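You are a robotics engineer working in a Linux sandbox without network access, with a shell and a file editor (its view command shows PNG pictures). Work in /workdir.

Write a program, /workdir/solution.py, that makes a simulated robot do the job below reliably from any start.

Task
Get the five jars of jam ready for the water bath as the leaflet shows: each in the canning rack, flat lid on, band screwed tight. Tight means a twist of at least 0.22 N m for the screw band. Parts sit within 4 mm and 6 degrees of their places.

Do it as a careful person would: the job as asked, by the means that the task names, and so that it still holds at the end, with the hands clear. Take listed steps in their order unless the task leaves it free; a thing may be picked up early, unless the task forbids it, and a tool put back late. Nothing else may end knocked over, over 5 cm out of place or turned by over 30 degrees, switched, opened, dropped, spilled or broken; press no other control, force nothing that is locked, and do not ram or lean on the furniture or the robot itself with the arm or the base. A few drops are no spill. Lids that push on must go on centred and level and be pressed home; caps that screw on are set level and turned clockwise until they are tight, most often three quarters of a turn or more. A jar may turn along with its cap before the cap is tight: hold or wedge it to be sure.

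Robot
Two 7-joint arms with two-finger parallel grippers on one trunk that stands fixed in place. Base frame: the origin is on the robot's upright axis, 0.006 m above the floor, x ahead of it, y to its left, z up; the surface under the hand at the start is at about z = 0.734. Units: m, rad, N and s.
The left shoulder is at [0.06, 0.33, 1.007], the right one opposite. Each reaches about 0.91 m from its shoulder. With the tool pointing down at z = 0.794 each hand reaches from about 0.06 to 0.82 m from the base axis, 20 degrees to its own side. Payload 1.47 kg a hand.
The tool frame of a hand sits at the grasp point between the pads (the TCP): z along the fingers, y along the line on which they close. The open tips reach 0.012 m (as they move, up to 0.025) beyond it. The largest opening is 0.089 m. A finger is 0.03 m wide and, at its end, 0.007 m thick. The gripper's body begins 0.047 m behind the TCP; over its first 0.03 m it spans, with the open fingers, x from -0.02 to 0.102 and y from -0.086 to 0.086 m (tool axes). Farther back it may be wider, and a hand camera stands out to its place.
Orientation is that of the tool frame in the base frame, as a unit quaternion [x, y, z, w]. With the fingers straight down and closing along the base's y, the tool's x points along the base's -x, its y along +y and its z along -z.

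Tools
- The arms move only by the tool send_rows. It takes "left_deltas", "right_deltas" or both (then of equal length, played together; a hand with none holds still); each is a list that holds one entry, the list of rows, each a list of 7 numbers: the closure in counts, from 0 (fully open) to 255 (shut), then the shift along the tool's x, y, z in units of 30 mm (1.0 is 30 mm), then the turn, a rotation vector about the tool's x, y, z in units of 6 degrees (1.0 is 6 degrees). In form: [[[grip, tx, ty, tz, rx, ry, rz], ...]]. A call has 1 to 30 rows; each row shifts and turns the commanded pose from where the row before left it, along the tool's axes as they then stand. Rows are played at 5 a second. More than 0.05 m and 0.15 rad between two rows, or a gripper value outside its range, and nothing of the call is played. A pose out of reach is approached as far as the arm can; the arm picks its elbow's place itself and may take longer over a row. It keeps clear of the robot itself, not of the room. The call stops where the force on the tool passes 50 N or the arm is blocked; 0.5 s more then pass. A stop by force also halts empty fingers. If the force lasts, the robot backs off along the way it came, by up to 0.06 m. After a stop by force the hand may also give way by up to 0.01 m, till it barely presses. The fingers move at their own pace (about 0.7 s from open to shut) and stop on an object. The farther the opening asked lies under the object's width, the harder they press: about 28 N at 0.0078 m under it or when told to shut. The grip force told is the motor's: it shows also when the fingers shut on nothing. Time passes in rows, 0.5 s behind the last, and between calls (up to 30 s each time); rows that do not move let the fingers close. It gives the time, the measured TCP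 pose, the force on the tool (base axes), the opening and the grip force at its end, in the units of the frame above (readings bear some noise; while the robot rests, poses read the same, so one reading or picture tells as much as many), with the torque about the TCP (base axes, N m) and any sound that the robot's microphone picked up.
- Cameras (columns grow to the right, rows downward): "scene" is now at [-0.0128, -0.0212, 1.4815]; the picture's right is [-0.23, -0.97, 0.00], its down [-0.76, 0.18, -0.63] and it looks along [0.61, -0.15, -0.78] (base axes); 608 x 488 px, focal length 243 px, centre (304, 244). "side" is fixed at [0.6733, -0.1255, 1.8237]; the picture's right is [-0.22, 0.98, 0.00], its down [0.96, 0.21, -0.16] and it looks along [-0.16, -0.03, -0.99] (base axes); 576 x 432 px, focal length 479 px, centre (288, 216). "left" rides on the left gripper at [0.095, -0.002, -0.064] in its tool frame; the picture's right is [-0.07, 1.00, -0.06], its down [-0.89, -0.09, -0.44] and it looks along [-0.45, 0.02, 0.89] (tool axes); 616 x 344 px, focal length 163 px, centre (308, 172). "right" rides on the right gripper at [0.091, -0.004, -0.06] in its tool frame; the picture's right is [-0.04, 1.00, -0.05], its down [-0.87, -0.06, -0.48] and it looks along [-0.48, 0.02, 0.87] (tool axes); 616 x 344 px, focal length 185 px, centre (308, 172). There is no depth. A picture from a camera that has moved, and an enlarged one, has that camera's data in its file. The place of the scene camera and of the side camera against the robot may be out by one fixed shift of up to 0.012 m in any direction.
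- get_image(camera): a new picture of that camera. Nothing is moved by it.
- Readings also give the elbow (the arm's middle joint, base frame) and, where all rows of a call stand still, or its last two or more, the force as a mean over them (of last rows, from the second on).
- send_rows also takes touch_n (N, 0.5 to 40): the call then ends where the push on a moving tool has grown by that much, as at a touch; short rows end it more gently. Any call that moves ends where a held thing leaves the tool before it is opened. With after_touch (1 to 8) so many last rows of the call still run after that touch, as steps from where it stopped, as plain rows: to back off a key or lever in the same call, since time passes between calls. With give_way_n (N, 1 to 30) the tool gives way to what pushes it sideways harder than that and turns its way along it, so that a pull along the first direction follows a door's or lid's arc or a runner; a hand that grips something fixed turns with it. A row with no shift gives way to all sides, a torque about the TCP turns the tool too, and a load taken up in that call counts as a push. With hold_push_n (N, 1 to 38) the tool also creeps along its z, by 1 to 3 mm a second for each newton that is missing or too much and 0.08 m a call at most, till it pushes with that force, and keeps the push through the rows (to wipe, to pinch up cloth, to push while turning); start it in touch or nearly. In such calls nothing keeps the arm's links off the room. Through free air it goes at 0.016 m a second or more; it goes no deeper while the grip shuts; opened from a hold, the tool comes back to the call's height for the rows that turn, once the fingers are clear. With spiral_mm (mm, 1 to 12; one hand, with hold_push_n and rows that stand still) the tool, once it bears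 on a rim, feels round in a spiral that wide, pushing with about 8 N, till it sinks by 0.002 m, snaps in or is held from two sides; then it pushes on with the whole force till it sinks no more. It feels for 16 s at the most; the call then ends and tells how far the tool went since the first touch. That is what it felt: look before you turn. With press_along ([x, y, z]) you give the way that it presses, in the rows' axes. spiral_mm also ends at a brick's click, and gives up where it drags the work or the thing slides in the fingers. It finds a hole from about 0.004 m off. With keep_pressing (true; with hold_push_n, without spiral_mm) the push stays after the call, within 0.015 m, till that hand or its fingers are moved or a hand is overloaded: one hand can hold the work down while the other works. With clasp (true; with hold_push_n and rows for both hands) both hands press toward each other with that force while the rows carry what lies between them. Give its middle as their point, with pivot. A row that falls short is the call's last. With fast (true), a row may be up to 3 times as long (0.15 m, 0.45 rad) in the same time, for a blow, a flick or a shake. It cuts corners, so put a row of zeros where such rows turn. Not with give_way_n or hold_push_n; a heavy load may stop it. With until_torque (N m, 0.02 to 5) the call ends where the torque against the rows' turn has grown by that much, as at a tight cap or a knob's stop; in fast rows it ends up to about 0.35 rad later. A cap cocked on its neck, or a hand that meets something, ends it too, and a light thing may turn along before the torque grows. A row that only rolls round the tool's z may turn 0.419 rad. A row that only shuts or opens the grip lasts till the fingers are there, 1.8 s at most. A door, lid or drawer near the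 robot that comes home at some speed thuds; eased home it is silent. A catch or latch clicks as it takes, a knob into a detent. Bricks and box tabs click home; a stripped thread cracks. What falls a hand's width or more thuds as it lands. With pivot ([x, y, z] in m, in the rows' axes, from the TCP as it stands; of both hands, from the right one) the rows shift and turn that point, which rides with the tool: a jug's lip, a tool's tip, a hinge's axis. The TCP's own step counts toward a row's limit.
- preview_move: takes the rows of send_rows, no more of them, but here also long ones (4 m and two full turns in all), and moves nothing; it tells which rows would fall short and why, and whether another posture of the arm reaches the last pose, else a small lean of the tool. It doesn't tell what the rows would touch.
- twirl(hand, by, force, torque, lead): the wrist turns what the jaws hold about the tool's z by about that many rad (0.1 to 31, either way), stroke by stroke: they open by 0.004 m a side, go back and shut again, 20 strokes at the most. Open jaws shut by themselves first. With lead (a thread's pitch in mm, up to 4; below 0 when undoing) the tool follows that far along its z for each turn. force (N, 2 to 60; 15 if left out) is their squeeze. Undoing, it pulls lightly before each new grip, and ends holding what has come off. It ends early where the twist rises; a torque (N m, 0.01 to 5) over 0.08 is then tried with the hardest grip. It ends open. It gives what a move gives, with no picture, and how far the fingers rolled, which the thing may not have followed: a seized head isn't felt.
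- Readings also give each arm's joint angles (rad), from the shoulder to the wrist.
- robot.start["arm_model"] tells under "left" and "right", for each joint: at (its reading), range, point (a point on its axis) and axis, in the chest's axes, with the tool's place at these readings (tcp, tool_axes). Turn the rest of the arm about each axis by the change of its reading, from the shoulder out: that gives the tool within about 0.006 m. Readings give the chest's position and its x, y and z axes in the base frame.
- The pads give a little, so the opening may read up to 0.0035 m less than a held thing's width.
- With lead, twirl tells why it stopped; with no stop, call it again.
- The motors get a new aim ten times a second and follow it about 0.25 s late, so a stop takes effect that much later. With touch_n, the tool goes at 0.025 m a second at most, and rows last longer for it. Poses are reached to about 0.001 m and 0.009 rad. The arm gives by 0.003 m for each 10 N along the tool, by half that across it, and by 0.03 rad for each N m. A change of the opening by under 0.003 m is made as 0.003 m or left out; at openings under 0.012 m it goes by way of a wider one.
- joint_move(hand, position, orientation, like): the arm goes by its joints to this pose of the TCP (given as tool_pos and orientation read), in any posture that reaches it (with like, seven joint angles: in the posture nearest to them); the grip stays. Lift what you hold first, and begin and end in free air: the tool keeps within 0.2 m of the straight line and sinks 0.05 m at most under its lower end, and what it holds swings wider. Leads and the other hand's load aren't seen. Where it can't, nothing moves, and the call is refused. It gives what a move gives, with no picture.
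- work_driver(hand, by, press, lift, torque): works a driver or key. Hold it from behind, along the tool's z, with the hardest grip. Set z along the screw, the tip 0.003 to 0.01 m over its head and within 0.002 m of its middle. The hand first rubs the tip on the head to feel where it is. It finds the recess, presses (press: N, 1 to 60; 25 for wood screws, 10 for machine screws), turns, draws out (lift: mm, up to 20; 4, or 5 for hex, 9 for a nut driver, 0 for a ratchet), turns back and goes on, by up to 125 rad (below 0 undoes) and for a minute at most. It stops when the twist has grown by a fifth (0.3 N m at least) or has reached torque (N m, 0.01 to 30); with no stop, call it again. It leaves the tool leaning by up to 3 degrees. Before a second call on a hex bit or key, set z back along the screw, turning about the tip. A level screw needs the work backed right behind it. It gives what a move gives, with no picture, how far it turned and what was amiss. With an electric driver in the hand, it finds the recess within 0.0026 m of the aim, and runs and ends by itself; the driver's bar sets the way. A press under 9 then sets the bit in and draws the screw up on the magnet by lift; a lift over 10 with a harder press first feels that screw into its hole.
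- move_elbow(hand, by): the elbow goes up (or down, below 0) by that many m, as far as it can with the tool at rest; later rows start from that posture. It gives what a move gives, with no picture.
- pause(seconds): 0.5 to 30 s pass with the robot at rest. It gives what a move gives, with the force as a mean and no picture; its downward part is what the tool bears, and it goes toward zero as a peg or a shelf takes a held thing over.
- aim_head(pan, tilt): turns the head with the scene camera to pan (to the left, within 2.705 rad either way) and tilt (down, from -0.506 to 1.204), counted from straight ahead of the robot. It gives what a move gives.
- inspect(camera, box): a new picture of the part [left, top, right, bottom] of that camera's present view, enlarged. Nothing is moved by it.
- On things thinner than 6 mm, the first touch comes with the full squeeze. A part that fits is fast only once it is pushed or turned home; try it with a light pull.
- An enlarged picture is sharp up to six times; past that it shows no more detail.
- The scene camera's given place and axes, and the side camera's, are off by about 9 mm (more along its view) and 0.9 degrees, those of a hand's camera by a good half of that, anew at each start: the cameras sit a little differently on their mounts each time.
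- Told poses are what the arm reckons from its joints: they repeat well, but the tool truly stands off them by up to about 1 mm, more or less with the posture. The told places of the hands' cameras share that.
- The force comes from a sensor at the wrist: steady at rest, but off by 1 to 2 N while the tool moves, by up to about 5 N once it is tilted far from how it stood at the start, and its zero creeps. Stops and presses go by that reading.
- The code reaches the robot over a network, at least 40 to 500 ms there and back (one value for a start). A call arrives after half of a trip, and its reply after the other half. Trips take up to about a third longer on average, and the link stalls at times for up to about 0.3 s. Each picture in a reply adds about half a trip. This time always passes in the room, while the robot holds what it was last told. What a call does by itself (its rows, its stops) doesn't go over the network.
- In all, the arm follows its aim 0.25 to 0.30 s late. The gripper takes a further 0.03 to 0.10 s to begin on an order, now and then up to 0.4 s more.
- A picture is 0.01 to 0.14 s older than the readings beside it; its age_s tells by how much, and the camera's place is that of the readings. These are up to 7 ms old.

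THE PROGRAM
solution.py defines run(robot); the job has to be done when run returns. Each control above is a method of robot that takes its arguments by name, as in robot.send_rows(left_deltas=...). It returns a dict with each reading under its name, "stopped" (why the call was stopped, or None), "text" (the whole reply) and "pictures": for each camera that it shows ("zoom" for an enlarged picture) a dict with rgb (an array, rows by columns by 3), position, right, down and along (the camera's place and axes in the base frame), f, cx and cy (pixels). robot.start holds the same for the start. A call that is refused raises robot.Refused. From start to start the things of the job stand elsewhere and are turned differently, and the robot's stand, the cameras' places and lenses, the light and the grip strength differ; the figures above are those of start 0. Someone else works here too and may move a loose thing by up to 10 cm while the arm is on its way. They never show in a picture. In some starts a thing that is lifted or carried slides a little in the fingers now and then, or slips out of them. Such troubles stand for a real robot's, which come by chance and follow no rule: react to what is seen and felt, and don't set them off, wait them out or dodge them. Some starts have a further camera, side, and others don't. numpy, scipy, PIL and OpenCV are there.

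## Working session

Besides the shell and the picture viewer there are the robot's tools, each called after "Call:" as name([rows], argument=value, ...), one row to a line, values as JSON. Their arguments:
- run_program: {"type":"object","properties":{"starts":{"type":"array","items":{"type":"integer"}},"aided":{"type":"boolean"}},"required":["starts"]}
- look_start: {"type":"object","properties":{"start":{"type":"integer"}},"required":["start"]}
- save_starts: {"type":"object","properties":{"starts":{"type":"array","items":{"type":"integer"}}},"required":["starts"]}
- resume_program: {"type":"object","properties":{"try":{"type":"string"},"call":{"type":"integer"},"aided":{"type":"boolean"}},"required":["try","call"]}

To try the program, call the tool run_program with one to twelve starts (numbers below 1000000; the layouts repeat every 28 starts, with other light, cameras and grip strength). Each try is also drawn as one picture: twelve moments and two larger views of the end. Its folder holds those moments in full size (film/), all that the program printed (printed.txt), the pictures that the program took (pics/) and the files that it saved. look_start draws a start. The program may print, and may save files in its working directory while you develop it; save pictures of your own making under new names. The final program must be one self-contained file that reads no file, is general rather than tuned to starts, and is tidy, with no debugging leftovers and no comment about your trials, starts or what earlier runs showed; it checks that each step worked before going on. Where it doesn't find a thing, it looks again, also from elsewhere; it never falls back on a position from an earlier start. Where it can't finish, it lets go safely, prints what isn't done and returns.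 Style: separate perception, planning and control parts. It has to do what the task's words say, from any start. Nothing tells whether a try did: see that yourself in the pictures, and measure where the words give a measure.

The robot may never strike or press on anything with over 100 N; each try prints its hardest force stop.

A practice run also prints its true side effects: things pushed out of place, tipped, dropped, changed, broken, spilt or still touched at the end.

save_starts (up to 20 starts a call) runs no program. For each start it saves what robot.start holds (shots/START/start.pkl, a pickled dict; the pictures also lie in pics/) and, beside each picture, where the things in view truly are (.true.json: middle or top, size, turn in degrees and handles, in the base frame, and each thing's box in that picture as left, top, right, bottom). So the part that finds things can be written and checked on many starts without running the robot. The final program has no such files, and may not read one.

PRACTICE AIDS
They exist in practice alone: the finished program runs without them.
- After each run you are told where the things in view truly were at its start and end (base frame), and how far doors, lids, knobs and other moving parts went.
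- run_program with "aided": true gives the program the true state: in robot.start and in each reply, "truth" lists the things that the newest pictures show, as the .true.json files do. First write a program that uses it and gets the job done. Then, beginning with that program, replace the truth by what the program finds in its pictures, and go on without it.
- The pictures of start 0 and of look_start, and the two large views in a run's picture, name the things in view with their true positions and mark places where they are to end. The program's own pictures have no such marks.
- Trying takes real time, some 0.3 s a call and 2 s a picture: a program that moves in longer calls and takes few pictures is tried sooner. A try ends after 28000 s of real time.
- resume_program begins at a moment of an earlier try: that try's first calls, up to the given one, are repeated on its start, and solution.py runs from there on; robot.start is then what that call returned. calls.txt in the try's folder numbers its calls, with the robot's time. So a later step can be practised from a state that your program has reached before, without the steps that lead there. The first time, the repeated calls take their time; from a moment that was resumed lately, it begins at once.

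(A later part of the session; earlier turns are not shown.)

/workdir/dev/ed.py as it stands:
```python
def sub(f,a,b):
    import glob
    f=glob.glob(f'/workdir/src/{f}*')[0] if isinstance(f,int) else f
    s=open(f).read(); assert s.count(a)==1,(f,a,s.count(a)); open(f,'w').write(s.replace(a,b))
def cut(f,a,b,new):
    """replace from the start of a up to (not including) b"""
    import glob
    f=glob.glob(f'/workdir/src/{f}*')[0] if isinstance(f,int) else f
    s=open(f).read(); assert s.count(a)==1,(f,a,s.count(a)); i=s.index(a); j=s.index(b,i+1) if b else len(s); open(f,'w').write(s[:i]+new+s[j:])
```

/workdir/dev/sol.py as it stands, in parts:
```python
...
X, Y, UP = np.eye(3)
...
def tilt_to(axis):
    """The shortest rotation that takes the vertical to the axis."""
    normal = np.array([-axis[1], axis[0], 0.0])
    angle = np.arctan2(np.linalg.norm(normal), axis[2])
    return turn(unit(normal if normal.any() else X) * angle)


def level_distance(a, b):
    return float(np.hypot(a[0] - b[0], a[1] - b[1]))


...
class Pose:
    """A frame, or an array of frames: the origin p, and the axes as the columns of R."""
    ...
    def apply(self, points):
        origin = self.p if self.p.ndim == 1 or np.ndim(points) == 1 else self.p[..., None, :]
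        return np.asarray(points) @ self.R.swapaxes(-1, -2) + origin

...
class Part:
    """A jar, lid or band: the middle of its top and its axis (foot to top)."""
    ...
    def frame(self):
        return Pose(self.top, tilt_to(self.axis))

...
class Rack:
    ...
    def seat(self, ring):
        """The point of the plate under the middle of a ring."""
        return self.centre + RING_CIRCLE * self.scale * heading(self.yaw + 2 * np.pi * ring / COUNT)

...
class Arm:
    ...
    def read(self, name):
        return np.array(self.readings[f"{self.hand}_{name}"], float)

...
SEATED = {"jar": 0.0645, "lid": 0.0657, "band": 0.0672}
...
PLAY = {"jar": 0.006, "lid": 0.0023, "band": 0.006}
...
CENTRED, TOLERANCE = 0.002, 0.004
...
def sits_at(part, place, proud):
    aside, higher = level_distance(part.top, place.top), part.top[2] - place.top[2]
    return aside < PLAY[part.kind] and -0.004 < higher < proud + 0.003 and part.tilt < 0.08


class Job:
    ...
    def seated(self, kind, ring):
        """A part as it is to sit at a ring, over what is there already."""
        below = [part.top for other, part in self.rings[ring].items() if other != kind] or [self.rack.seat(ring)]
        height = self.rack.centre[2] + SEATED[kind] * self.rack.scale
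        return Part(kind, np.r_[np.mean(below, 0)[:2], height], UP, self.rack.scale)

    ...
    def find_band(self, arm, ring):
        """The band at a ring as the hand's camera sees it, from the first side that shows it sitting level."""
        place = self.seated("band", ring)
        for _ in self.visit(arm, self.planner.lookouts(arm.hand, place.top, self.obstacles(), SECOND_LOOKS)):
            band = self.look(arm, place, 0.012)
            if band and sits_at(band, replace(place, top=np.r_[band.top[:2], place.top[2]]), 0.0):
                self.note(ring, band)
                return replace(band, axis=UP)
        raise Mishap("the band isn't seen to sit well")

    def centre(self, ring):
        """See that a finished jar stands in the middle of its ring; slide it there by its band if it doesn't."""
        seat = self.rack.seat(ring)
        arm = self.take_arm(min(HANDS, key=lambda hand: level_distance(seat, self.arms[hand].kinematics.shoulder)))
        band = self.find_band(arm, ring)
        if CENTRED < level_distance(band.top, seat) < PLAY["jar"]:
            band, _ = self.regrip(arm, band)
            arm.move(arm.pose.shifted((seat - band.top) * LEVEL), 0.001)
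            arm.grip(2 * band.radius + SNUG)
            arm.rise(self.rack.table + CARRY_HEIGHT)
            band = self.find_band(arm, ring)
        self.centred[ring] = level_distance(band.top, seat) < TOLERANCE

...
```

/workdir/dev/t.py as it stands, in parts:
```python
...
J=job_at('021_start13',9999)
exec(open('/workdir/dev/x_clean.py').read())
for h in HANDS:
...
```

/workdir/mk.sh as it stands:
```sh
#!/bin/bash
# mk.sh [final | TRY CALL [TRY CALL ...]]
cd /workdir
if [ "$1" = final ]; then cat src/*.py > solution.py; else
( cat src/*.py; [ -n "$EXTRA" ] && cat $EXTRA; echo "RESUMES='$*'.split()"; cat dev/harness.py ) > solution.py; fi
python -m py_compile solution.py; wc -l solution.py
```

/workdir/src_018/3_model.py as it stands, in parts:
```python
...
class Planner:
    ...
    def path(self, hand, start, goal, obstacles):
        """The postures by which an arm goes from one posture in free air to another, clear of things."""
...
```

```bash
cd /workdir && python dev/t_twist.py $(seq 0 17)
```

```text
== 0 [ 0.6  -0.2   0.74] 1.0 0.095 6.0
   | 0.67 r n36 A99 l-23 e24 | 0.61 r n46 A89 l-23 e24 | 0.54 r n133 A70 l-23 e24 | 0.54 r n72 A70 l-30 e30 | 0.62 r n12 A89 l-30 e30 | t9.2
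== 1 [0.59 0.04 0.75] 0.99 0.056 -2.0
   | 0.66 l n86 A-90 l-23 e24 | 0.61 r n44 A89 l-23 e24 | 0.53 r n127 A80 l-23 e24 | 0.54 l n125 A-70 l-23 e24 | 0.62 l n63 A-90 l-23 e24 | t8.7
== 2 [ 0.61 -0.03  0.75] 0.99 0.044 -7.0
   | 0.68 r n72 A89 l-23 e24 | 0.63 r n50 A89 l-23 e24 | 0.55 r n122 A70 l-23 e24 | 0.55 l n114 A-80 l-23 e24 | 0.63 r n42 A89 l-30 e30 | t9.6
== 3 [ 0.62 -0.07  0.75] 0.99 0.056 4.0
   | 0.69 r n51 A89 l-23 e24 | 0.65 r n42 A99 l-23 e24 | 0.57 r n123 A70 l-23 e24 | 0.56 l n129 A-80 l-23 e24 | 0.64 r n30 A89 l-30 e30 | t9.9
== 4 [ 0.55 -0.2   0.75] 0.95 0.056 1.0
   | 0.61 r n72 A89 l-23 e24 | 0.56 l n63 A-90 l-30 e30 | 0.49 r n149 A70 l-23 e24 | 0.50 r n77 A70 l-30 e30 | 0.57 r n18 A80 l-30 e30 | t9.7
== 5 [ 0.58 -0.11  0.75] 1.1 0.054 -2.0
   | 0.65 r n60 A80 l-23 e24 | 0.62 r n103 A99 l-23 e24 | 0.52 r n126 A70 l-23 e24 | 0.50 r n127 A59 l-30 e30 | 0.58 r n79 A80 l-30 e30 | t10.1
== 6 [ 0.64 -0.01  0.76] 1.1 0.078 3.0
   | 0.72 r n8 A89 l-30 e30 | 0.67 l n53 A-90 l-30 e30 | 0.58 r n106 A80 l-23 e24 | 0.58 l n122 A-80 l-23 e24 | 0.66 r n66 A89 l-30 e30 | t9.9
== 7 [0.56 0.06 0.74] 1.08 0.074 3.0
   | 0.64 r n85 A80 l-23 e24 | 0.56 l n80 A-80 l-30 e30 | 0.49 r n116 A80 l-23 e24 | 0.52 l n90 A-70 l-23 e24 | 0.61 l n103 A-90 l-23 e24 | t9.6
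== 8 [0.46 0.07 0.74] 1.05 0.09 2.0
   | 0.53 l n144 A-60 l-23 e24 | 0.48 l n73 A-80 l-30 e30 | 0.40 l n105 A-70 l-30 e30 | 0.40 l n126 A-70 l-23 e24 | 0.48 l n77 A-70 l-23 e24 | t8.6
== 9 [0.49 0.02 0.74] 1.0 0.077 4.0
   | 0.56 l n157 A-70 l-23 e24 | 0.49 l n60 A-80 l-30 e30 | 0.42 l n158 A-50 l-30 e30 | 0.44 r n108 A59 l-30 e30 | 0.53 r n90 A89 l-30 e30 | t10.4
== 10 [ 0.62 -0.08  0.74] 0.99 0.056 5.0
   | 0.69 r n58 A89 l-23 e24 | 0.65 r n50 A99 l-23 e24 | 0.57 r n123 A70 l-23 e24 | 0.56 l n123 A-80 l-23 e24 | 0.63 r n33 A89 l-30 e30 | t9.3
== 11 [0.62 0.04 0.75] 1.07 0.045 1.0
   | 0.70 l n54 A-90 l-23 e24 | 0.65 l n50 A-90 l-30 e30 | 0.57 r n102 A80 l-23 e24 | 0.56 l n124 A-70 l-23 e24 | 0.64 l n67 A-90 l-23 e24 | t9.4
== 12 [ 0.51 -0.21  0.74] 1.01 0.092 -11.0
   | 0.58 r n105 A80 l-23 e24 | 0.52 r n63 A59 l-23 e24 | 0.44 r n137 A59 l-23 e24 | 0.46 r n80 A59 l-30 e30 | 0.54 r n30 A80 l-30 e30 | t9.2
== 13 [ 0.6  -0.18  0.75] 0.95 0.08 7.0
   | 0.66 r n33 A89 l-23 e24 | 0.64 r n71 A99 l-23 e24 | 0.56 r n97 A70 l-23 e24 | 0.53 l n127 A-90 l-23 e24 | 0.59 r n18 A89 l-30 e30 | t9.0
== 14 [ 0.57 -0.07  0.74] 1.06 None None
   | 0.64 l n68 A-80 l-23 e24 | 0.62 r n94 A89 l-23 e24 | 0.53 r n96 A70 l-23 e24 | 0.50 l n114 A-80 l-23 e24 | 0.57 r n74 A70 l-30 e30 | t8.0
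== 15 [0.63 0.04 0.75] 1.1 0.087 3.0
   | 0.71 l n17 A-90 l-23 e24 | 0.66 l n55 A-90 l-30 e30 | 0.57 r n118 A80 l-23 e24 | 0.56 l n136 A-70 l-23 e24 | 0.64 l n83 A-80 l-23 e24 | t10.0
== 16 [ 0.51 -0.11  0.75] 1.04 0.07 -9.0
   | 0.59 r n132 A70 l-23 e24 | 0.53 r n68 A70 l-23 e24 | 0.45 r n128 A59 l-23 e24 | 0.46 r n74 A59 l-30 e30 | 0.55 r n75 A80 l-30 e30 | t8.9
== 17 [0.55 0.09 0.74] 1.05 0.079 3.0
   | 0.62 l n106 A-80 l-23 e24 | 0.56 l n69 A-80 l-30 e30 | 0.48 l n101 A-60 l-30 e30 | 0.50 l n115 A-70 l-23 e24 | 0.58 l n81 A-80 l-23 e24 | t9.8
```

```bash
cd /workdir && ./mk.sh 021_start13 795
```

```text
1919 solution.py
```

Call:
resume_program(try="021_start13", call=795, aided=true)

```text
start 13: the program ran to its end; ended at 2893 s after 1187 calls; force stops 0; side effects: none; picture: runs/033_start13/film.png
truly, at the start (base frame, m): canning rack middle [0.596, -0.177, 0.765], turned -109.0 degrees; canning jar middle [0.705, 0.14, 0.779], turned -120.0 degrees; flat lid middle [0.64, -0.409, 0.761], turned 72.0 degrees; canning jar middle [0.704, 0.205, 0.779], turned 72.0 degrees; flat lid middle [0.627, -0.492, 0.761], turned 74.0 degrees; canning jar middle [0.616, 0.127, 0.779], turned 151.0 degrees; flat lid middle [0.536, -0.398, 0.761], turned 89.0 degrees; canning jar middle [0.688, 0.057, 0.779], turned 129.0 degrees; flat lid middle [0.528, -0.481, 0.761], turned -102.0 degrees; canning jar middle [0.43, -0.173, 0.771], turned 86.0 degrees; flat lid middle [0.435, -0.385, 0.761], turned -72.0 degrees; screw band middle [0.606, 0.224, 0.755], turned 64.0 degrees; screw band middle [0.491, 0.3, 0.747], turned 68.0 degrees; screw band middle [0.441, 0.0, 0.747], turned -58.0 degrees; screw band middle [0.408, -0.254, 0.747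], turned 140.0 degrees; screw band middle [0.405, -0.467, 0.755], turned 100.0 degrees
truly, at the end (base frame, m): canning rack middle [0.599, -0.166, 0.765], turned -110.0 degrees; canning jar middle [0.532, -0.186, 0.777], turned -15.0 degrees; flat lid middle [0.598, -0.234, 0.807], turned 60.0 degrees; canning jar middle [0.559, -0.11, 0.777], turned 25.0 degrees; flat lid middle [0.56, -0.11, 0.807], turned 95.0 degrees; canning jar middle [0.663, -0.191, 0.777], turned 18.0 degrees; flat lid middle [0.664, -0.191, 0.807], turned 4.0 degrees; canning jar middle [0.641, -0.114, 0.777], turned 71.0 degrees; flat lid middle [0.641, -0.115, 0.807], turned -102.0 degrees; canning jar middle [0.597, -0.235, 0.777], turned 45.0 degrees; flat lid middle [0.532, -0.187, 0.807], turned 44.0 degrees; screw band middle [0.532, -0.186, 0.803], turned 137.0 degrees; screw band middle [0.559, -0.11, 0.803], turned 122.0 degrees; screw band middle [0.663, -0.191, 0.803], turned -140.0 degrees; screw band middle [0.641, -0.114, 0.803], turned 112.0 degrees; screw band middle [0.597, -0.235, 0.803], turned 7.0 degrees
resumed ['021_start13', 795]
Ring 1 is ready; its band bore 0.31, 0.34, 0.35, 0.35 N m.
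Ring 2 is ready; its band bore 0.28, 0.40, 0.43, 0.39 N m.
Ring 3 is ready; its band bore 0.36, 0.44, 0.39, 0.45 N m.
Ring 4 is ready; its band bore 0.30, 0.39, 0.41, 0.38 N m.
Ring 5 is ready; its band bore 0.37, 0.33, 0.40, 0.33 N m.
calls 1982 real 4903
```

```bash
cd /workdir; grep -h "   X\|TROUBLE\| rack \|centre\b.*fit\|fit centre\|POINT" runs/033_start13/trace.txt | cut -c1-190; grep -c . runs/033_start13/trace.txt
```

```text
== POINT 795 work () real 0
== POINT 795 tighten (0, 0) real 0
   #797 rack [ 597.4 -176.9  746.1] moved [1.9 0.1 0. ] dyaw 0.1 s 0.951 | ERR [-0.6  0.1 -0.5] 0.3
   X ring 0 k 0 N 26 plain T 15 25 34 r 3 | push T 37 35 23 r 4 | wedge T 43 35 52 r 6 | plain T 31 34 29 r 6 | off [-4.7 -0.8] slid 1.2
   X ring 0 k 1 N 26 plain T 32 32 32 r 7 | push T 36 34 37 r 7 | wedge T 24 29 44 r 6 | plain T 34 34 32 r 7 | off [2.  0.8] slid -2.6
   X ring 0 k 2 N 26 plain T 25 22  7 r 7 | push T 37 38 32 r 8 | wedge T 31 15 39 r 7 | plain T 41 34 31 r 7 | off [-2.2  0.4] slid -1.6
   X ring 0 k 3 N 26 plain T 34 34 40 r 8 | push T 38 30 18 r 8 | wedge T 45 36 18 r 8 | plain T 34 34 37 r 8 | off [-1.9  1.7] slid 3.6
== POINT 1024 tighten (1, 0) real 1001
   #1026 rack [ 598.4 -174.1  746.1] moved [1.  2.8 0. ] dyaw 0.1 s 0.951 | ERR [-0.6 -0.1 -0.5] 0.4
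   X ring 1 k 0 N 29 plain T 26 25 15 r 4 | push T 38 54 49 r 7 | wedge T 30 23 53 r 7 | plain T 36 28 18 r 7 | off [-4.6 -0.7] slid 0.8
   X ring 1 k 1 N 29 plain T 36 36 38 r 7 | push T 28 16 41 r 7 | wedge T 37 37 30 r 7 | plain T 40 38 44 r 8 | off [1.8 0.4] slid -3.6
   X ring 1 k 2 N 29 plain T 36 41 45 r 9 | push T 17 36 47 r 8 | wedge T 11 25 12 r 8 | plain T 39 45 43 r 9 | off [-3.7  0.2] slid -1.1
   X ring 1 k 3 N 29 plain T 40 27 21 r 8 | push T 47 48 54 r 10 | wedge T 32 18 54 r 10 | plain T 37 38 39 r 10 | off [-1.8  1.1] slid 3.0
== POINT 1253 tighten (2, 0) real 1937
   #1255 rack [ 597.9 -170.7  746.1] moved [-0.5  3.4  0. ] dyaw 0.3 s 0.951 | ERR [-0.1 -0.7 -0.5] -0.3
   X ring 2 k 0 N 32 plain T 23 30 37 r 0 | push T 34 27 31 r 0 | wedge T 39 38 28 r 6 | plain T 34 40 35 r 7 | off [-4.7 -0.1] slid 1.7
   X ring 2 k 1 N 32 plain T 38 38 43 r 7 | push T 19 35 45 r 8 | wedge T 31 37 28 r 8 | plain T 44 44 37 r 9 | off [-0.9 -0. ] slid -2.3
   X ring 2 k 2 N 32 plain T 42 38 37 r 9 | push T  8 23 52 r 9 | wedge T 37 23 42 r 9 | plain T 43 26 27 r 9 | off [-0.6 -0.4] slid -1.9
   X ring 2 k 3 N 32 plain T 38 38 48 r 9 | push T 37 24 17 r 10 | wedge T 34 31 20 r 9 | plain T 43 45 45 r 10 | off [-1.2  1.8] slid 2.9
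== POINT 1480 tighten (3, 0) real 2905
   #1482 rack [ 598.9 -167.9  746.1] moved [1.  2.8 0. ] dyaw -0.9 s 0.951 | ERR [-0.1  0.1 -0.5] -0.2
   X ring 3 k 0 N 32 plain T 35 30 13 r -1 | push T 34 46 42 r 7 | wedge T  9 43 17 r 7 | plain T 21 16 37 r 8 | off [ 0.7 -1.3] slid 3.6
   X ring 3 k 1 N 32 plain T 27 39 39 r 8 | push T 16 24 37 r 8 | wedge T 21 18 30 r 8 | plain T 34 36 41 r 8 | off [-1.4 -1.5] slid -1.8
   X ring 3 k 2 N 32 plain T 30 27 46 r 8 | push T 30 20 38 r 8 | wedge T 12  8 28 r 9 | plain T 46 40 40 r 9 | off [ 0.3 -3.3] slid -1.2
   X ring 3 k 3 N 32 plain T 34 14 38 r 9 | push T 43 22 18 r 9 | wedge T 41 48 39 r 10 | plain T 14 38 39 r 9 | off [-0.4 -0.8] slid 1.5
== POINT 1716 tighten (4, 0) real 3873
   #1718 rack [ 598.4 -171.4  746.1] moved [-0.5 -3.5  0. ] dyaw 0.6 s 0.951 | ERR [-0.6 -0.4 -0.5] 0.4
   X ring 4 k 0 N 27 plain T 23 39 36 r 0 | push T 32 16 50 r -1 | wedge T 39 29 33 r 0 | plain T 38 37 21 r 5 | off [-3.5 -0.5] slid -0.2
   X ring 4 k 1 N 27 plain T 27 23 34 r 6 | push T 37 41 34 r 7 | wedge T 21 12 32 r 7 | plain T 35 28 33 r 7 | off [-0.6  0.9] slid -3.4
   X ring 4 k 2 N 27 plain T 30 28 17 r 7 | push T 42 42 43 r 8 | wedge T 25 12 33 r 8 | plain T 37 39 39 r 9 | off [-3.9 -1.6] slid -1.5
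   X ring 4 k 3 N 27 plain T 32 17 45 r 10 | push T 35 25 38 r 11 | wedge T 34 30 17 r 12 | plain T 33 31 34 r 13 | off [-2.3  0.6] slid 2.8
== POINT 1946 relocate_rack () real 4855
   #1948 rack [ 598.2 -166.8  746.1] moved [-0.2  4.6  0. ] dyaw -0.9 s 0.951 | ERR [-0.8 -0.8 -0.5] 0.5
== POINT 1948 centre (4,) real 4857
   #1950 fit centre>find_band>look band [ 598.  -233.1  810.7] moved [ 1.7 -3.4  0.7] tilt 0.9 score 0.90 band | ERR [ 0.  -0.2  0.7] tilt 0 yaw 7 jar 45.0
   #1953 fit centre>regrip>check>look band [ 597.3 -233.   810.2] moved [-0.6  0.1 -0.4] tilt 0.6 score 0.85 band | ERR [-0.7  0.1  0.3] tilt 0 yaw 7 jar 45.0
   #1961 fit centre>find_band>look band [ 597.3 -234.3  810.7] moved [-0.7 -1.2  0.7] tilt 0.8 score 0.91 band | ERR [0.3 0.6 0.7] tilt 0 yaw 7 jar 45.0
== POINT 1961 centre (0,) real 4876
   #1963 fit centre>find_band>look band [ 663.3 -190.9  810.8] moved [-0.5 -4.2  0.8] tilt 0.8 score 0.91 band | ERR [0.3 0.  0.8] tilt 0 yaw -140 jar 18.0
== POINT 1963 centre (3,) real 4878
   #1965 fit centre>find_band>look band [ 532.2 -186.2  810.3] moved [0.8 4.  0.3] tilt 1.5 score 0.92 band | ERR [ 0.2 -0.3  0.4] tilt 0 yaw 137 jar -15.0
== POINT 1965 centre (1,) real 4880
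   #1967 fit centre>find_band>look band [ 640.7 -114.3  810.1] moved [ 0.8 -4.   0.1] tilt 1.5 score 0.89 band | ERR [-0.3 -0.5  0.1] tilt 0 yaw 112 jar 71.0
== POINT 1967 centre (2,) real 4882
   #1969 fit centre>find_band>look band [ 562.8 -110.6  810.4] moved [ 0.3 -2.8  0.4] tilt 1.4 score 0.90 band | ERR [0.8 0.2 0.5] tilt 0 yaw 122 jar 25.0
   #1972 fit centre>regrip>check>look band [ 562.6 -110.8  810.1] moved [-0.2 -0.2 -0.3] tilt 0.5 score 0.86 band | ERR [0.6 0.3 0.1] tilt 0 yaw 122 jar 25.0
   #1981 fit centre>find_band>look band [ 559.7 -110.4  810.3] moved [-3.1  0.2  0.3] tilt 1.7 score 0.91 band | ERR [ 0.6 -0.6  0.3] tilt 0 yaw 122 jar 25.0
1134
```

```bash
cd /workdir; cp -r src src_033; cat src/*.py > /tmp/all.py; awk 'length>120{print FILENAME":"FNR": "length}' src/*.py; python - <<'E'
import ast,re
s=open('/tmp/all.py').read(); t=ast.parse(s)
names=set()
for n in ast.walk(t):
    if isinstance(n,(ast.FunctionDef,ast.ClassDef)): names.add(n.name)
    elif isinstance(n,(ast.Import,ast.ImportFrom)): names|={a.asname or a.name for a in n.names}
for n in t.body:
    if isinstance(n,ast.Assign): names|={x.id for x in ast.walk(n.targets[0]) if isinstance(x,ast.Name)}
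print([n for n in names if len(re.findall(r'\b%s\b'%n,s))<2])
for f in ast.walk(t):
    if isinstance(f,ast.FunctionDef):
        st={x.id for x in ast.walk(f) if isinstance(x,ast.Name) and isinstance(x.ctx,ast.Store)}|{a.arg for a in f.args.args}
        ld={x.id for x in ast.walk(f) if isinstance(x,ast.Name) and isinstance(x.ctx,ast.Load)}
        if st-ld-{'_','self'}: print(f.name,st-ld-{'_','self'})
E
cat src/1_views.py
```

```text
['__getitem__', '__len__', '__matmul__', '__post_init__']

# =============================================================================
# Perception: pictures
# =============================================================================

@dataclass
class View:
    """A picture with its camera: the pose's axes are right, down and along."""
    camera: str
    rgb: np.ndarray
    pose: Pose
    f: float
    centre: np.ndarray

    @classmethod
    def of(cls, camera, picture):
        axes = np.array([picture["right"], picture["down"], picture["along"]], float).T
        pose = Pose(np.array(picture["position"], float), Rotation.from_matrix(axes).as_matrix())
        centre = np.array([picture["cx"], picture["cy"]], float) - 0.5
        return cls(camera, np.ascontiguousarray(picture["rgb"]), pose, float(picture["f"]), centre)

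    @property
    def size(self):
        return np.array(self.rgb.shape[1::-1])

    def corrected(self, error):
        """This view with a mounting error (shift and turn in camera axes) taken out."""
        return replace(self, pose=self.pose @ Pose(error[:3], turn(error[3:])))

    def project(self, points):
        local = (np.asarray(points) - self.pose.p) @ self.pose.R
        return self.centre + self.f * local[..., :2] / np.maximum(local[..., 2:], 1e-3)

    def shows(self, pixels, border=2):
        return ((pixels >= border) & (pixels < self.size - 1 - border)).all(-1)

    def on_plane(self, pixels, z):
        local = (np.asarray(pixels, float) - self.centre) / self.f
        rays = local @ self.pose.R[:, :2].T + self.pose.R[:, 2]
        return self.pose.p + rays * (z - self.pose.p[2]) / np.minimum(rays[..., 2:], -1e-3)

    def pixel_size(self, point):
        return float((point - self.pose.p) @ self.pose.R[:, 2]) / self.f

    def aimed(self, point, half, step):
        """The same view turned to the point and cut to a square, one step a pixel there."""
        local = self.pose.inverse().apply(point)
        middle = int(half / step)
        aimed = View(self.camera, self.rgb, Pose(self.pose.p, self.pose.R @ tilt_to(unit(local))),
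                     np.linalg.norm(local) / step, np.array([middle, middle], float))
        steps = np.arange(-middle, middle + 1) / aimed.f
        rays = np.dstack([*np.meshgrid(steps, steps), np.ones((len(steps),) * 2)])
        blur = np.clip(0.4 * step / max(self.pixel_size(point), 1e-6), 0.3, 3.0)
        rgb = sample(cv2.GaussianBlur(self.rgb, (0, 0), blur), self.project(aimed.pose.apply(rays)))
        return replace(aimed, rgb=rgb)


class Grid:
    """A raster over the table: rows run along x, columns along y."""

    def __init__(self, centre, half, step):
        self.low = np.asarray(centre[:2], float) - half
        self.step = step
        self.shape = tuple(np.broadcast_to(np.round(2 * np.asarray(half) / step), 2).astype(int) + 1)

    def place(self, cells, z=0.0):
        xy = self.low + np.asarray(cells) * self.step
        return np.concatenate([xy, np.full(xy.shape[:-1] + (1,), z)], -1)

    def points(self, z=0.0):
        return self.place(np.stack(np.indices(self.shape), -1), z)

    def cells(self, points):
        cells = np.round((np.asarray(points)[..., :2] - self.low) / self.step).astype(int)
        cells = np.clip(cells, 0, np.array(self.shape) - 1)
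        return cells[..., 0], cells[..., 1]

    def picture(self, view, z):
        """The plane at height z as if seen from above."""
        return sample(view.rgb, view.project(self.points(z)))


def sample(image, pixels):
    """The image at an array of pixel positions (rows by columns by 2)."""
    return cv2.remap(image, np.ascontiguousarray(pixels, np.float32), None, cv2.INTER_LINEAR)


def log_colour(rgb):
    return np.log(rgb.astype(np.float32) + 12.0)


def disc(radius):
    return cv2.getStructuringElement(cv2.MORPH_ELLIPSE, (2 * int(round(radius)) + 1,) * 2)


def peaks(score, spacing, count, least):
    """Cells of the highest maxima that lie at least the spacing apart."""
    score, found = np.array(score, np.float32), []
    while len(found) < count and score.max() > least:
        row, column = np.unravel_index(score.argmax(), score.shape)
        found.append((row, column))
        cv2.circle(score, (int(column), int(row)), int(spacing), float(least) - 1.0, -1)
    return found


# =============================================================================
# Perception: the rack, which also serves to calibrate the cameras
# =============================================================================

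def dark_spots(picture, step):
    grey = cv2.GaussianBlur(log_colour(picture).mean(2), (0, 0), 0.7)
    return cv2.morphologyEx(grey, cv2.MORPH_BLACKHAT, disc(0.006 / step))


def rack_candidates(view, z):
    """Places within reach where small dark spots crowd as the plate's holes do."""
    grid = Grid((0.55, 0.0), np.array([0.35, 0.5]), 0.002)
    spots = (dark_spots(grid.picture(view, z), grid.step) > 0.25).astype(np.float32)
    plate = disc(0.1 / grid.step)
    crowd = cv2.GaussianBlur(cv2.filter2D(spots, -1, plate / plate.sum()), (0, 0), 0.006 / grid.step)
    summits = crowd * (crowd == cv2.dilate(crowd, disc(0.02 / grid.step)))
    places = [grid.place(cell, z) for cell in peaks(summits, 0.05 / grid.step, 6, 0.03)]
    return sorted(places, key=lambda place: level_distance(place, view.pose.p))


def hole_pixels(view, centre):
    """Pixel positions of all hole-like spots round the rack's supposed centre."""
    grid = Grid(centre, 0.15, 0.0006)
    spots = dark_spots(grid.picture(view, centre[2]), grid.step)
    mask = (spots > 0.35) & (spots > 0.5 * cv2.dilate(spots, disc(5)))
    _, _, stats, middles = cv2.connectedComponentsWithStats(mask.astype(np.uint8))
    area = stats[:, cv2.CC_STAT_AREA] * grid.step ** 2
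    span = stats[:, [cv2.CC_STAT_WIDTH, cv2.CC_STAT_HEIGHT]].max(1) * grid.step
    keep = (area > 5e-6) & (span < 0.0145) & (area > 0.2 * span ** 2)
    return view.project(grid.place(middles[keep, ::-1], centre[2]))


def match_pattern(view, pixels, centre, scales, reach):
    """The rack whose holes best fit the spots; its yaw is known up to one hole."""
    spots = view.on_plane(pixels, centre[2])
    spots = (spots[:, 0] + 1j * spots[:, 1]).astype(np.complex64)
    pitch = HOLE_RADII[1] - HOLE_RADII[0]
    best = (0.0, Rack(centre, 0.0, 1.0))
    for half, step in ((reach, 0.0015), (0.0015, 0.0003)):
        places = Grid(best[1].centre, half, step).points(centre[2]).reshape(-1, 3)
        offsets = spots - (places[:, :1] + 1j * places[:, 1:2]).astype(np.complex64)
        radii, phases = np.abs(offsets), np.exp(1j * HOLES_PER_CIRCLE * np.angle(offsets))
        for scale in scales:
            circles = (radii / scale - HOLE_RADII[0]) / pitch
            inside = (circles > -0.5) & (circles < len(HOLE_RADII) - 0.5)
            votes = (phases * (inside * np.cos(np.pi * circles) ** 3)).sum(1)
            top = np.abs(votes).argmax()
            if abs(votes[top]) > best[0]:
                yaw = np.angle(votes[top]) / HOLES_PER_CIRCLE - HOLE_PHASE
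                best = (abs(votes[top]), Rack(places[top], float(yaw), float(scale)))
    return best[1]


def nearest_yaw(yaw, near, period):
    return near + (yaw - near + period / 2) % period - period / 2


@dataclass
class Sighting:
    """Holes of the plate in one view: their numbers and their pixel positions."""
    view: View
    holes: np.ndarray
    pixels: np.ndarray
    rack: Rack

    def misfit(self, rack, view):
        return (view.on_plane(self.pixels, rack.centre[2]) - rack.holes()[self.holes])[:, :2]


def sight_rack(view, guess, scales=(1.0,), reach=0.02):
    """Tell the plate's holes apart in a view; None if the pattern isn't there."""
    pixels = hole_pixels(view, guess.centre)
    if len(pixels) < 15:
        return None
    rack = match_pattern(view, pixels, guess.centre, guess.scale * np.asarray(scales), reach)
    rack.yaw = nearest_yaw(rack.yaw, guess.yaw, 2 * np.pi / HOLES_PER_CIRCLE)
    model = rack.holes()[:, :2]
    spots = np.c_[view.on_plane(pixels, rack.centre[2])[:, :2], np.ones(len(pixels))]
    tree, warp = cKDTree(model), np.eye(3)[:, :2]
    for limit in (0.0025, 0.0015, 0.0009, 0.0007):
        distance, holes = tree.query(spots @ warp)
        good = distance < limit
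        if good.sum() < max(15, 0.2 * len(pixels)):
            return None
        warp = np.linalg.lstsq(spots[good], model[holes[good]], rcond=None)[0]
    return Sighting(view, holes[good], pixels[good], rack)


def calibrate(sightings, guess):
    """Solve for the rack and for each camera's mounting error together."""
    cameras = sorted({sighting.view.camera for sighting in sightings})
    spread = [np.repeat([0.012, 0.012] if camera == "scene" else [0.005, 0.008], 3) for camera in cameras]
    spread = np.concatenate(spread + [np.repeat([0.0004, 0.0012], 3)] * len(sightings))

    def unpack(x):
        rack = Rack(guess.centre + 0.01 * x[:3], guess.yaw + 0.01 * x[3], guess.scale + 0.01 * x[4])
        errors = (x[5:] * spread).reshape(-1, 6)
        return rack, dict(zip(cameras, errors)), errors[len(cameras):]

    def residuals(x):
        rack, mounts, plays = unpack(x)
        misfits = [s.misfit(rack, s.view.corrected(mounts[s.view.camera] + play)).ravel() / 0.0005
                   for s, play in zip(sightings, plays)]
        return np.concatenate(misfits + [x[5:]])

    return unpack(least_squares(residuals, np.zeros(5 + len(spread)), method="lm", xtol=1e-4).x)[:2]


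def find_rings(views, rack):
    """The rack turned by whole holes so that its rings lie on edges in the views."""
    angles = np.linspace(0, 2 * np.pi, 90, endpoint=False)
    step = 2 * np.pi / HOLES_PER_CIRCLE
    choices = [replace(rack, yaw=rack.yaw + step * k) for k in range(-3, 3)]
    scores = np.zeros(len(choices))
    for view in views:
        grey = cv2.GaussianBlur(log_colour(view.rgb).mean(2), (0, 0), 0.7)
        for k, choice in enumerate(choices):
            radii = RING_RADIUS * rack.scale + np.linspace(-0.002, 0.001, 7)
            for ring in range(COUNT):
                middle = choice.seat(ring) + UP * RING_HEIGHT * rack.scale
                across = sample(grey, view.project(middle + radii[:, None, None] * heading(angles)))
                scores[k] += np.minimum(np.ptp(across, axis=0), 0.25).mean()
    return choices[scores.argmax()]
```

```bash
cd /workdir && sed -n '1,152p;172,187p;210,300p' src/2_parts.py; grep -o "('sound[^]]*" runs/033_start13/trace.txt | sort | uniq -c; tail -3 runs/033_start13/printed.txt
```

```text
# =============================================================================
# Perception: jars, lids and bands, by fitting their outlines to edges
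# =============================================================================

# Circles that show as edges: radius, depth under the top, and the span of the
# visible arc in half turns from the side that faces the camera.
CIRCLES = {
    "jar": [(0.0216, 0.0, 0.0, 0.35), (0.0237, 0.0, 0.0, 1.0), (0.0222, 0.0, 0.75, 1.0),
            (0.0216, 0.006, 0.45, 1.0), (0.025, 0.006, 0.0, 0.35), (0.0253, 0.0193, 0.0, 0.25),
            (0.0271, 0.0628, 0.0, 0.4)],
    "lid": [(0.0247, 0.0, 0.0, 1.0)],
    "band": [(0.0205, 0.0, 0.0, 1.0), (0.0265, 0.0, 0.0, 1.0), (0.0278, 0.0145, 0.0, 0.35)],
}
JAR_WALL = np.linspace(0.022, 0.058, 10)
LEAST_SCORE = 0.35
CERTAIN_SCORE = {"jar": 0.38, "lid": 0.65, "band": 0.4}
CLEAR_SCORE = {"jar": 0.55, "lid": 0.65, "band": 0.6}


def edge_field(rgb):
    """Edges as vectors of their doubled direction, up to 1 long for strong ones."""
    colour = cv2.GaussianBlur(log_colour(rgb), (0, 0), 0.7)
    colour = 2.0 * colour - colour.mean(2, keepdims=True)
    gx, gy = cv2.Sobel(colour, -1, 1, 0, scale=0.3), cv2.Sobel(colour, -1, 0, 1, scale=0.3)
    xx, yy, xy = (gx * gx).sum(2), (gy * gy).sum(2), (gx * gy).sum(2)
    return np.dstack([xx - yy, 2 * xy]) / (xx + yy + 0.07)[..., None]


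def doubled(normals):
    x, y = normals[..., 0], normals[..., 1]
    return np.stack([x * x - y * y, 2 * x * y], -1)


def outline(part, view):
    """Points on the part's visible edges, their pixels and the edges' normals there."""
    frame = Pose(part.top, tilt_to(part.axis))
    eye = frame.inverse().apply(view.pose.p)
    steps = np.linspace(-1, 1, 48, endpoint=False) + 1 / 48
    points, tangents = [], []
    for radius, depth, start, end in CIRCLES[part.kind]:
        angles = azimuth(eye) + np.pi * steps[(abs(steps) > start) & (abs(steps) < end)]
        points.append(radius * heading(angles) - depth * UP)
        tangents.append(heading(angles + np.pi / 2))
    if part.kind == "jar" and np.hypot(*eye[:2]) > 1.5 * part.radius:
        for way in (-1, 1):
            angle = azimuth(eye) + way * np.arccos(part.radius / np.hypot(*eye[:2]))
            points.append(RADIUS["jar"] * heading(angle) - JAR_WALL[:, None] * UP)
            tangents.append(np.tile(UP, (len(JAR_WALL), 1)))
    points = frame.apply(part.scale * np.vstack(points))
    pixels = view.project(points)
    along = view.project(points + 1e-4 * np.vstack(tangents) @ frame.R.T) - pixels
    normals = along[:, ::-1] * [1, -1] / np.maximum(np.linalg.norm(along, axis=1, keepdims=True), 1e-9)
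    return points, pixels, normals


class Patch:
    """The edges round a part, resampled as a camera aimed at it would see them."""

    def __init__(self, view, part, step, reach=0.008):
        self.step = max(step, view.pixel_size(part.middle))
        self.view = view.aimed(part.middle, np.hypot(part.radius, part.height / 2) * 1.15 + reach, self.step)
        self.edges = edge_field(self.view.rgb)

    def slide(self, part):
        """The part shifted across the view to where its outline fits best."""
        _, pixels, normals = outline(part, self.view)
        cells = np.round(pixels).astype(int)
        corner = cells.min(0)
        template = np.zeros((*(np.ptp(cells, axis=0)[::-1] + 1), 2), np.float32)
        if template.shape[0] > len(self.edges) or template.shape[1] > len(self.edges):
            return replace(part, score=0.0)
        template[tuple((cells - corner).T[::-1])] = doubled(normals) / len(cells)
        soft = cv2.GaussianBlur(self.edges, (0, 0), 0.7)
        _, score, _, place = cv2.minMaxLoc(cv2.matchTemplate(soft, template, cv2.TM_CCORR))
        top = self.view.on_plane(self.view.project(part.top) + place - corner, part.top[2])
        return replace(part, top=top, score=score)

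    def profiles(self, pixels, normals, offsets):
        across = sample(self.edges, pixels[:, None] + offsets[:, None] * normals[:, None])
        return np.einsum("ikc,ic->ik", across, doubled(normals))

    def score(self, part):
        _, pixels, normals = outline(part, self.view)
        return float(self.profiles(pixels, normals, np.zeros(1)).mean())

    def pulls(self, part, width):
        """Weighted linear equations that draw the outline to the nearest edges."""
        points, pixels, normals = outline(part, self.view)
        offsets = np.linspace(-2.5, 2.5, 21) * width
        window = np.exp(-0.5 * (offsets / width) ** 2)
        votes = np.maximum(self.profiles(pixels, normals, offsets), 0) ** 2 * window / window.sum()
        mass = votes.sum(1)
        planes = np.c_[normals, -((pixels - self.view.centre) * normals).sum(1) / self.view.f]
        planes = planes @ self.view.pose.R.T
        sizes = (points - self.view.pose.p) @ self.view.pose.R[:, 2] / self.view.f
        rows = np.c_[planes, np.cross(points - part.top, planes), sizes * (votes @ offsets) / (mass + 1e-6)]
        weights = np.sqrt(mass / (mass + 0.08) * 30 / len(points)) / self.step
        return rows * weights[:, None]


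def slide(patches, part):
    """The part shifted to where its outline fits best; it scores less where the views disagree."""
    fits = [patch.slide(part) for patch in patches]
    top = np.mean([fit.top for fit in fits], 0)
    return replace(part, top=top, score=np.mean([fit.score - 30 * level_distance(fit.top, top) for fit in fits]))


def refine(patches, part, guess, spread, widths):
    """Settle the part on the edges, held to the guess's height and axis by their spreads."""
    for width in np.repeat(widths, 4):
        height = np.r_[UP, 0, 0, 0, guess.top[2] - part.top[2]] / spread[0]
        tilt = np.c_[np.zeros((3, 3)), np.eye(3), np.cross(part.axis, guess.axis)] / spread[1]
        damping = np.c_[np.diag([100, 100, 100, 10, 10, 10]), np.zeros(6)]
        rows = np.vstack([*(patch.pulls(part, width) for patch in patches), height, tilt, damping])
        change = np.linalg.lstsq(rows[:, :6], rows[:, 6], rcond=None)[0]
        part = replace(part, top=part.top + change[:3], axis=turn(change[3:]) @ part.axis)
    return replace(part, score=float(np.mean([patch.score(part) for patch in patches])))


def tilted(part, tilt, count, depth=0.0):
    """The part tilted to several sides, about a point at that depth under its top."""
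    sides = heading(2 * np.pi * np.arange(count) / count) @ tilt_to(part.axis).T
    axes = [turn(side * tilt) @ part.axis for side in sides]
    return [replace(part, top=part.top + depth * (axis - part.axis), axis=axis) for axis in axes]


def best_of(parts, count):
    return sorted(parts, key=lambda part: -part.score)[:count]


def fit_part(views, guess, reach, spread=(0.005, 0.2)):
    """The best fit within reach of the guess, trying heights and tilts as their spreads allow."""
    close = views[0].camera != "scene"
    coarse = [Patch(view, guess, 0.0008, reach) for view in views]
    fine = [Patch(view, guess, 0.0004, reach + 0.005) for view in views]
    tries = [guess] + [part for tilt, count in ((0.11, 6), (0.22, 10), (0.33, 14)) if tilt < 2 * spread[1]
                       for part in tilted(guess, tilt, count)]
    lifts = (0.0, -0.005, 0.005) if close else (0.0,)
    tries = [slide(coarse, replace(part, top=part.top + UP * lift)) for part in tries for lift in lifts]
    best, = best_of([refine(fine, part, guess, spread, [2.0, 1.2]) for part in tries[:1] + best_of(tries[1:], 5)], 1)
    for _ in range(4 if close else 0):
        ray = unit(best.top - views[0].pose.p)
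        tries = [replace(best, top=best.top + ray * shift) for shift in (-0.006, -0.003, 0.0, 0.003, 0.006)]
        tries += tilted(best, 0.07, 4) + tilted(best, 0.04, 4, best.height)
        before, (best,) = best, best_of([refine(fine, part, guess, spread, [1.7, 1.1]) for part in tries], 1)
        if best.score < before.score + 0.01:
            break
    return best


def kind_by_colour(view, part):
    """What the colours of the top's middle and of its margin suggest, or None."""
    frame = Pose(part.top, tilt_to(part.axis))
    radii = np.array([0.005, 0.010, 0.015, 0.019, 0.023]) * part.scale
    points = frame.apply(radii[:, None, None] * heading(np.linspace(0, 2 * np.pi, 24, endpoint=False)))
    colours = sample(view.rgb, view.project(points)) + 4.0
    middle, margin = np.median(colours[:3], (0, 1)), np.median(colours[-1], 0)
    if (colours[:4, :, 0] > 1.9 * colours[:4, :, 1]).mean() > 0.2:
        return "jar"
    if np.abs(np.log(middle / margin)).max() < 0.25 and margin[2] > 0.85 * margin[1] > 0.65 * margin[0]:
        return "lid"
    if margin[2] < 0.7 * margin[1] or margin[0] > 215:
        return "band"
    return None



def find_parts(view, like, half, allowed):
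    """All parts like the given one within half a square's side of it, best first."""
    found = []
    for place in round_places(view, like.top, half, like.top[2], 0.023 * like.scale):
        guess = replace(like, top=place, axis=UP)
        fresh = all(level_distance(place, part.top) > 0.03 for part in found)
        if fresh and allowed(place) and kind_by_colour(view, guess) in (like.kind, None):
            part = fit_part([view], guess, 0.008)
            if is_certain(view, part) and all(level_distance(part.top, other.top) > 0.03 for other in found):
                found.append(part)
    return best_of(found, len(found))


# =============================================================================
# Perception: what else stands on the table
# =============================================================================

def find_leaflet(view, rack):
    """The leaflet's frame, at the middle of its white lower edge behind the rack, or None."""
    white = log_colour(view.rgb).min(2)
    origin = np.r_[rack.centre[:2], rack.table]
    distances, contrast, leaflet = np.arange(0.10, 0.35, 0.002), 0.1, None
    for angle in np.radians(np.arange(-40, 41)):
        lines = (origin + distances[:, None, None] * heading(angle)
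                 + np.linspace(-0.15, 0.15, 31)[:, None] * heading(angle + np.pi / 2))
        shades = sample(white, view.project(lines))
        steps = np.percentile(shades[5:] - shades[:-5], 30, axis=1)
        if steps.max() > contrast:
            contrast = steps.max()
            leaflet = Pose(lines[steps.argmax() + 2, 15], about(UP, angle) @ about(Y, LEAFLET_LEAN))
    if leaflet is None:
        return None
    across, width = np.linspace(-0.42, 0.42, 169), round(LEAFLET_SIZE[0] / 0.005)
    sheet = np.dstack(np.broadcast_arrays(0.0, across, np.linspace(0.005, 0.12, 24)[:, None]))
    steps = np.median(np.gradient(sample(white, view.project(leaflet.apply(sheet))), axis=1), axis=0)
    right = ndimage.uniform_filter1d(steps[:-width] - steps[width:], 3).argmax()
    return leaflet.shifted(leaflet.R[:, 1] * across[right + width // 2])


class Ground:
    """The height of the table top and of the wooden boards on it."""

    def __init__(self, view, rack):
        self.grid = Grid(rack.centre, np.array([0.45, 0.75]), 0.002)
        colour = log_colour(self.grid.picture(view, rack.table + BOARD_THICKNESS))
        warmth = cv2.medianBlur(colour[..., 0] - colour[..., 2], 3)
        near = np.abs(self.grid.points()[..., :2] - rack.centre[:2]) < [0.15, 0.5]
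        wood = (warmth > np.mean(np.percentile(warmth[near.all(2)], [25, 75]))).astype(np.uint8)
        wood = cv2.morphologyEx(wood, cv2.MORPH_OPEN, disc(7))
        wood = cv2.dilate(ndimage.binary_fill_holes(wood).astype(np.uint8), disc(2))
        self.heights = rack.table + BOARD_THICKNESS * wood

    def height(self, points):
        return self.heights[self.grid.cells(points)]
Ring 4 is ready; its band bore 0.30, 0.39, 0.41, 0.38 N m.
Ring 5 is ready; its band bore 0.37, 0.33, 0.40, 0.33 N m.
calls 1982 real 4903
```

```bash
cd /workdir && cat > /tmp/e2.py <<'E'
import sys; sys.path.insert(0,'/workdir/dev')
from ed import *
sub(5,'''        """The band at a ring as the hand's camera sees it, from the first side that shows it sitting level."""
        place = self.seated("band", ring)
''','''        """The band at a ring as the hand's camera sees it, from the first side that shows it sitting well."""
        place = Part("band", self.rack.seat(ring) + UP * SEATED["band"] * self.rack.scale, UP, self.rack.scale)
''')
sub(5,'sits_at(band, replace(place, top=np.r_[band.top[:2], place.top[2]]), 0.0)','sits_at(band, place, 0.0)')
sub(5,'if CENTRED < level_distance(band.top, seat) < PLAY["jar"]:','if level_distance(band.top, seat) > CENTRED:')
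sub(2,'''    frame = Pose(part.top, tilt_to(part.axis))
    eye = frame''','''    frame = part.frame
    eye = frame''')
sub(2,'''    frame = Pose(part.top, tilt_to(part.axis))
    radii = np.array([0.005, 0.010, 0.015, 0.019, 0.023]) * part.scale
    points = frame.apply(''','''    radii = np.array([0.005, 0.010, 0.015, 0.019, 0.023]) * part.scale
    points = part.frame.apply(''')
E
python /tmp/e2.py && ./mk.sh && cat src/*.py | python -c "
import sys,re; s=sys.stdin.read(); print([s[:m.start()].count('\n') for m in re.finditer(r'\n{4,}',s)])"
```

```text
1918 solution.py
[435]
```

```bash
cd /workdir && cat src/*.py | sed -n 432,442p; tail -c 60 src/1_views.py | od -c | tail -4; python - <<'E'
f='/workdir/src/1_views.py'; s=open(f).read().rstrip('\n')+'\n'; open(f,'w').write(s)
E
./mk.sh
```

```text
            for ring in range(COUNT):
                middle = choice.seat(ring) + UP * RING_HEIGHT * rack.scale
                across = sample(grey, view.project(middle + radii[:, None, None] * heading(angles)))
                scores[k] += np.minimum(np.ptp(across, axis=0), 0.25).mean()
    return choices[scores.argmax()]



# =============================================================================
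# Perception: jars, lids and bands, by fitting their outlines to edges
# =============================================================================
0000020   m   e   a   n   (   )  \n                   r   e   t   u   r
0000040   n       c   h   o   i   c   e   s   [   s   c   o   r   e   s
0000060   .   a   r   g   m   a   x   (   )   ]  \n  \n
0000074
1917 solution.py
```

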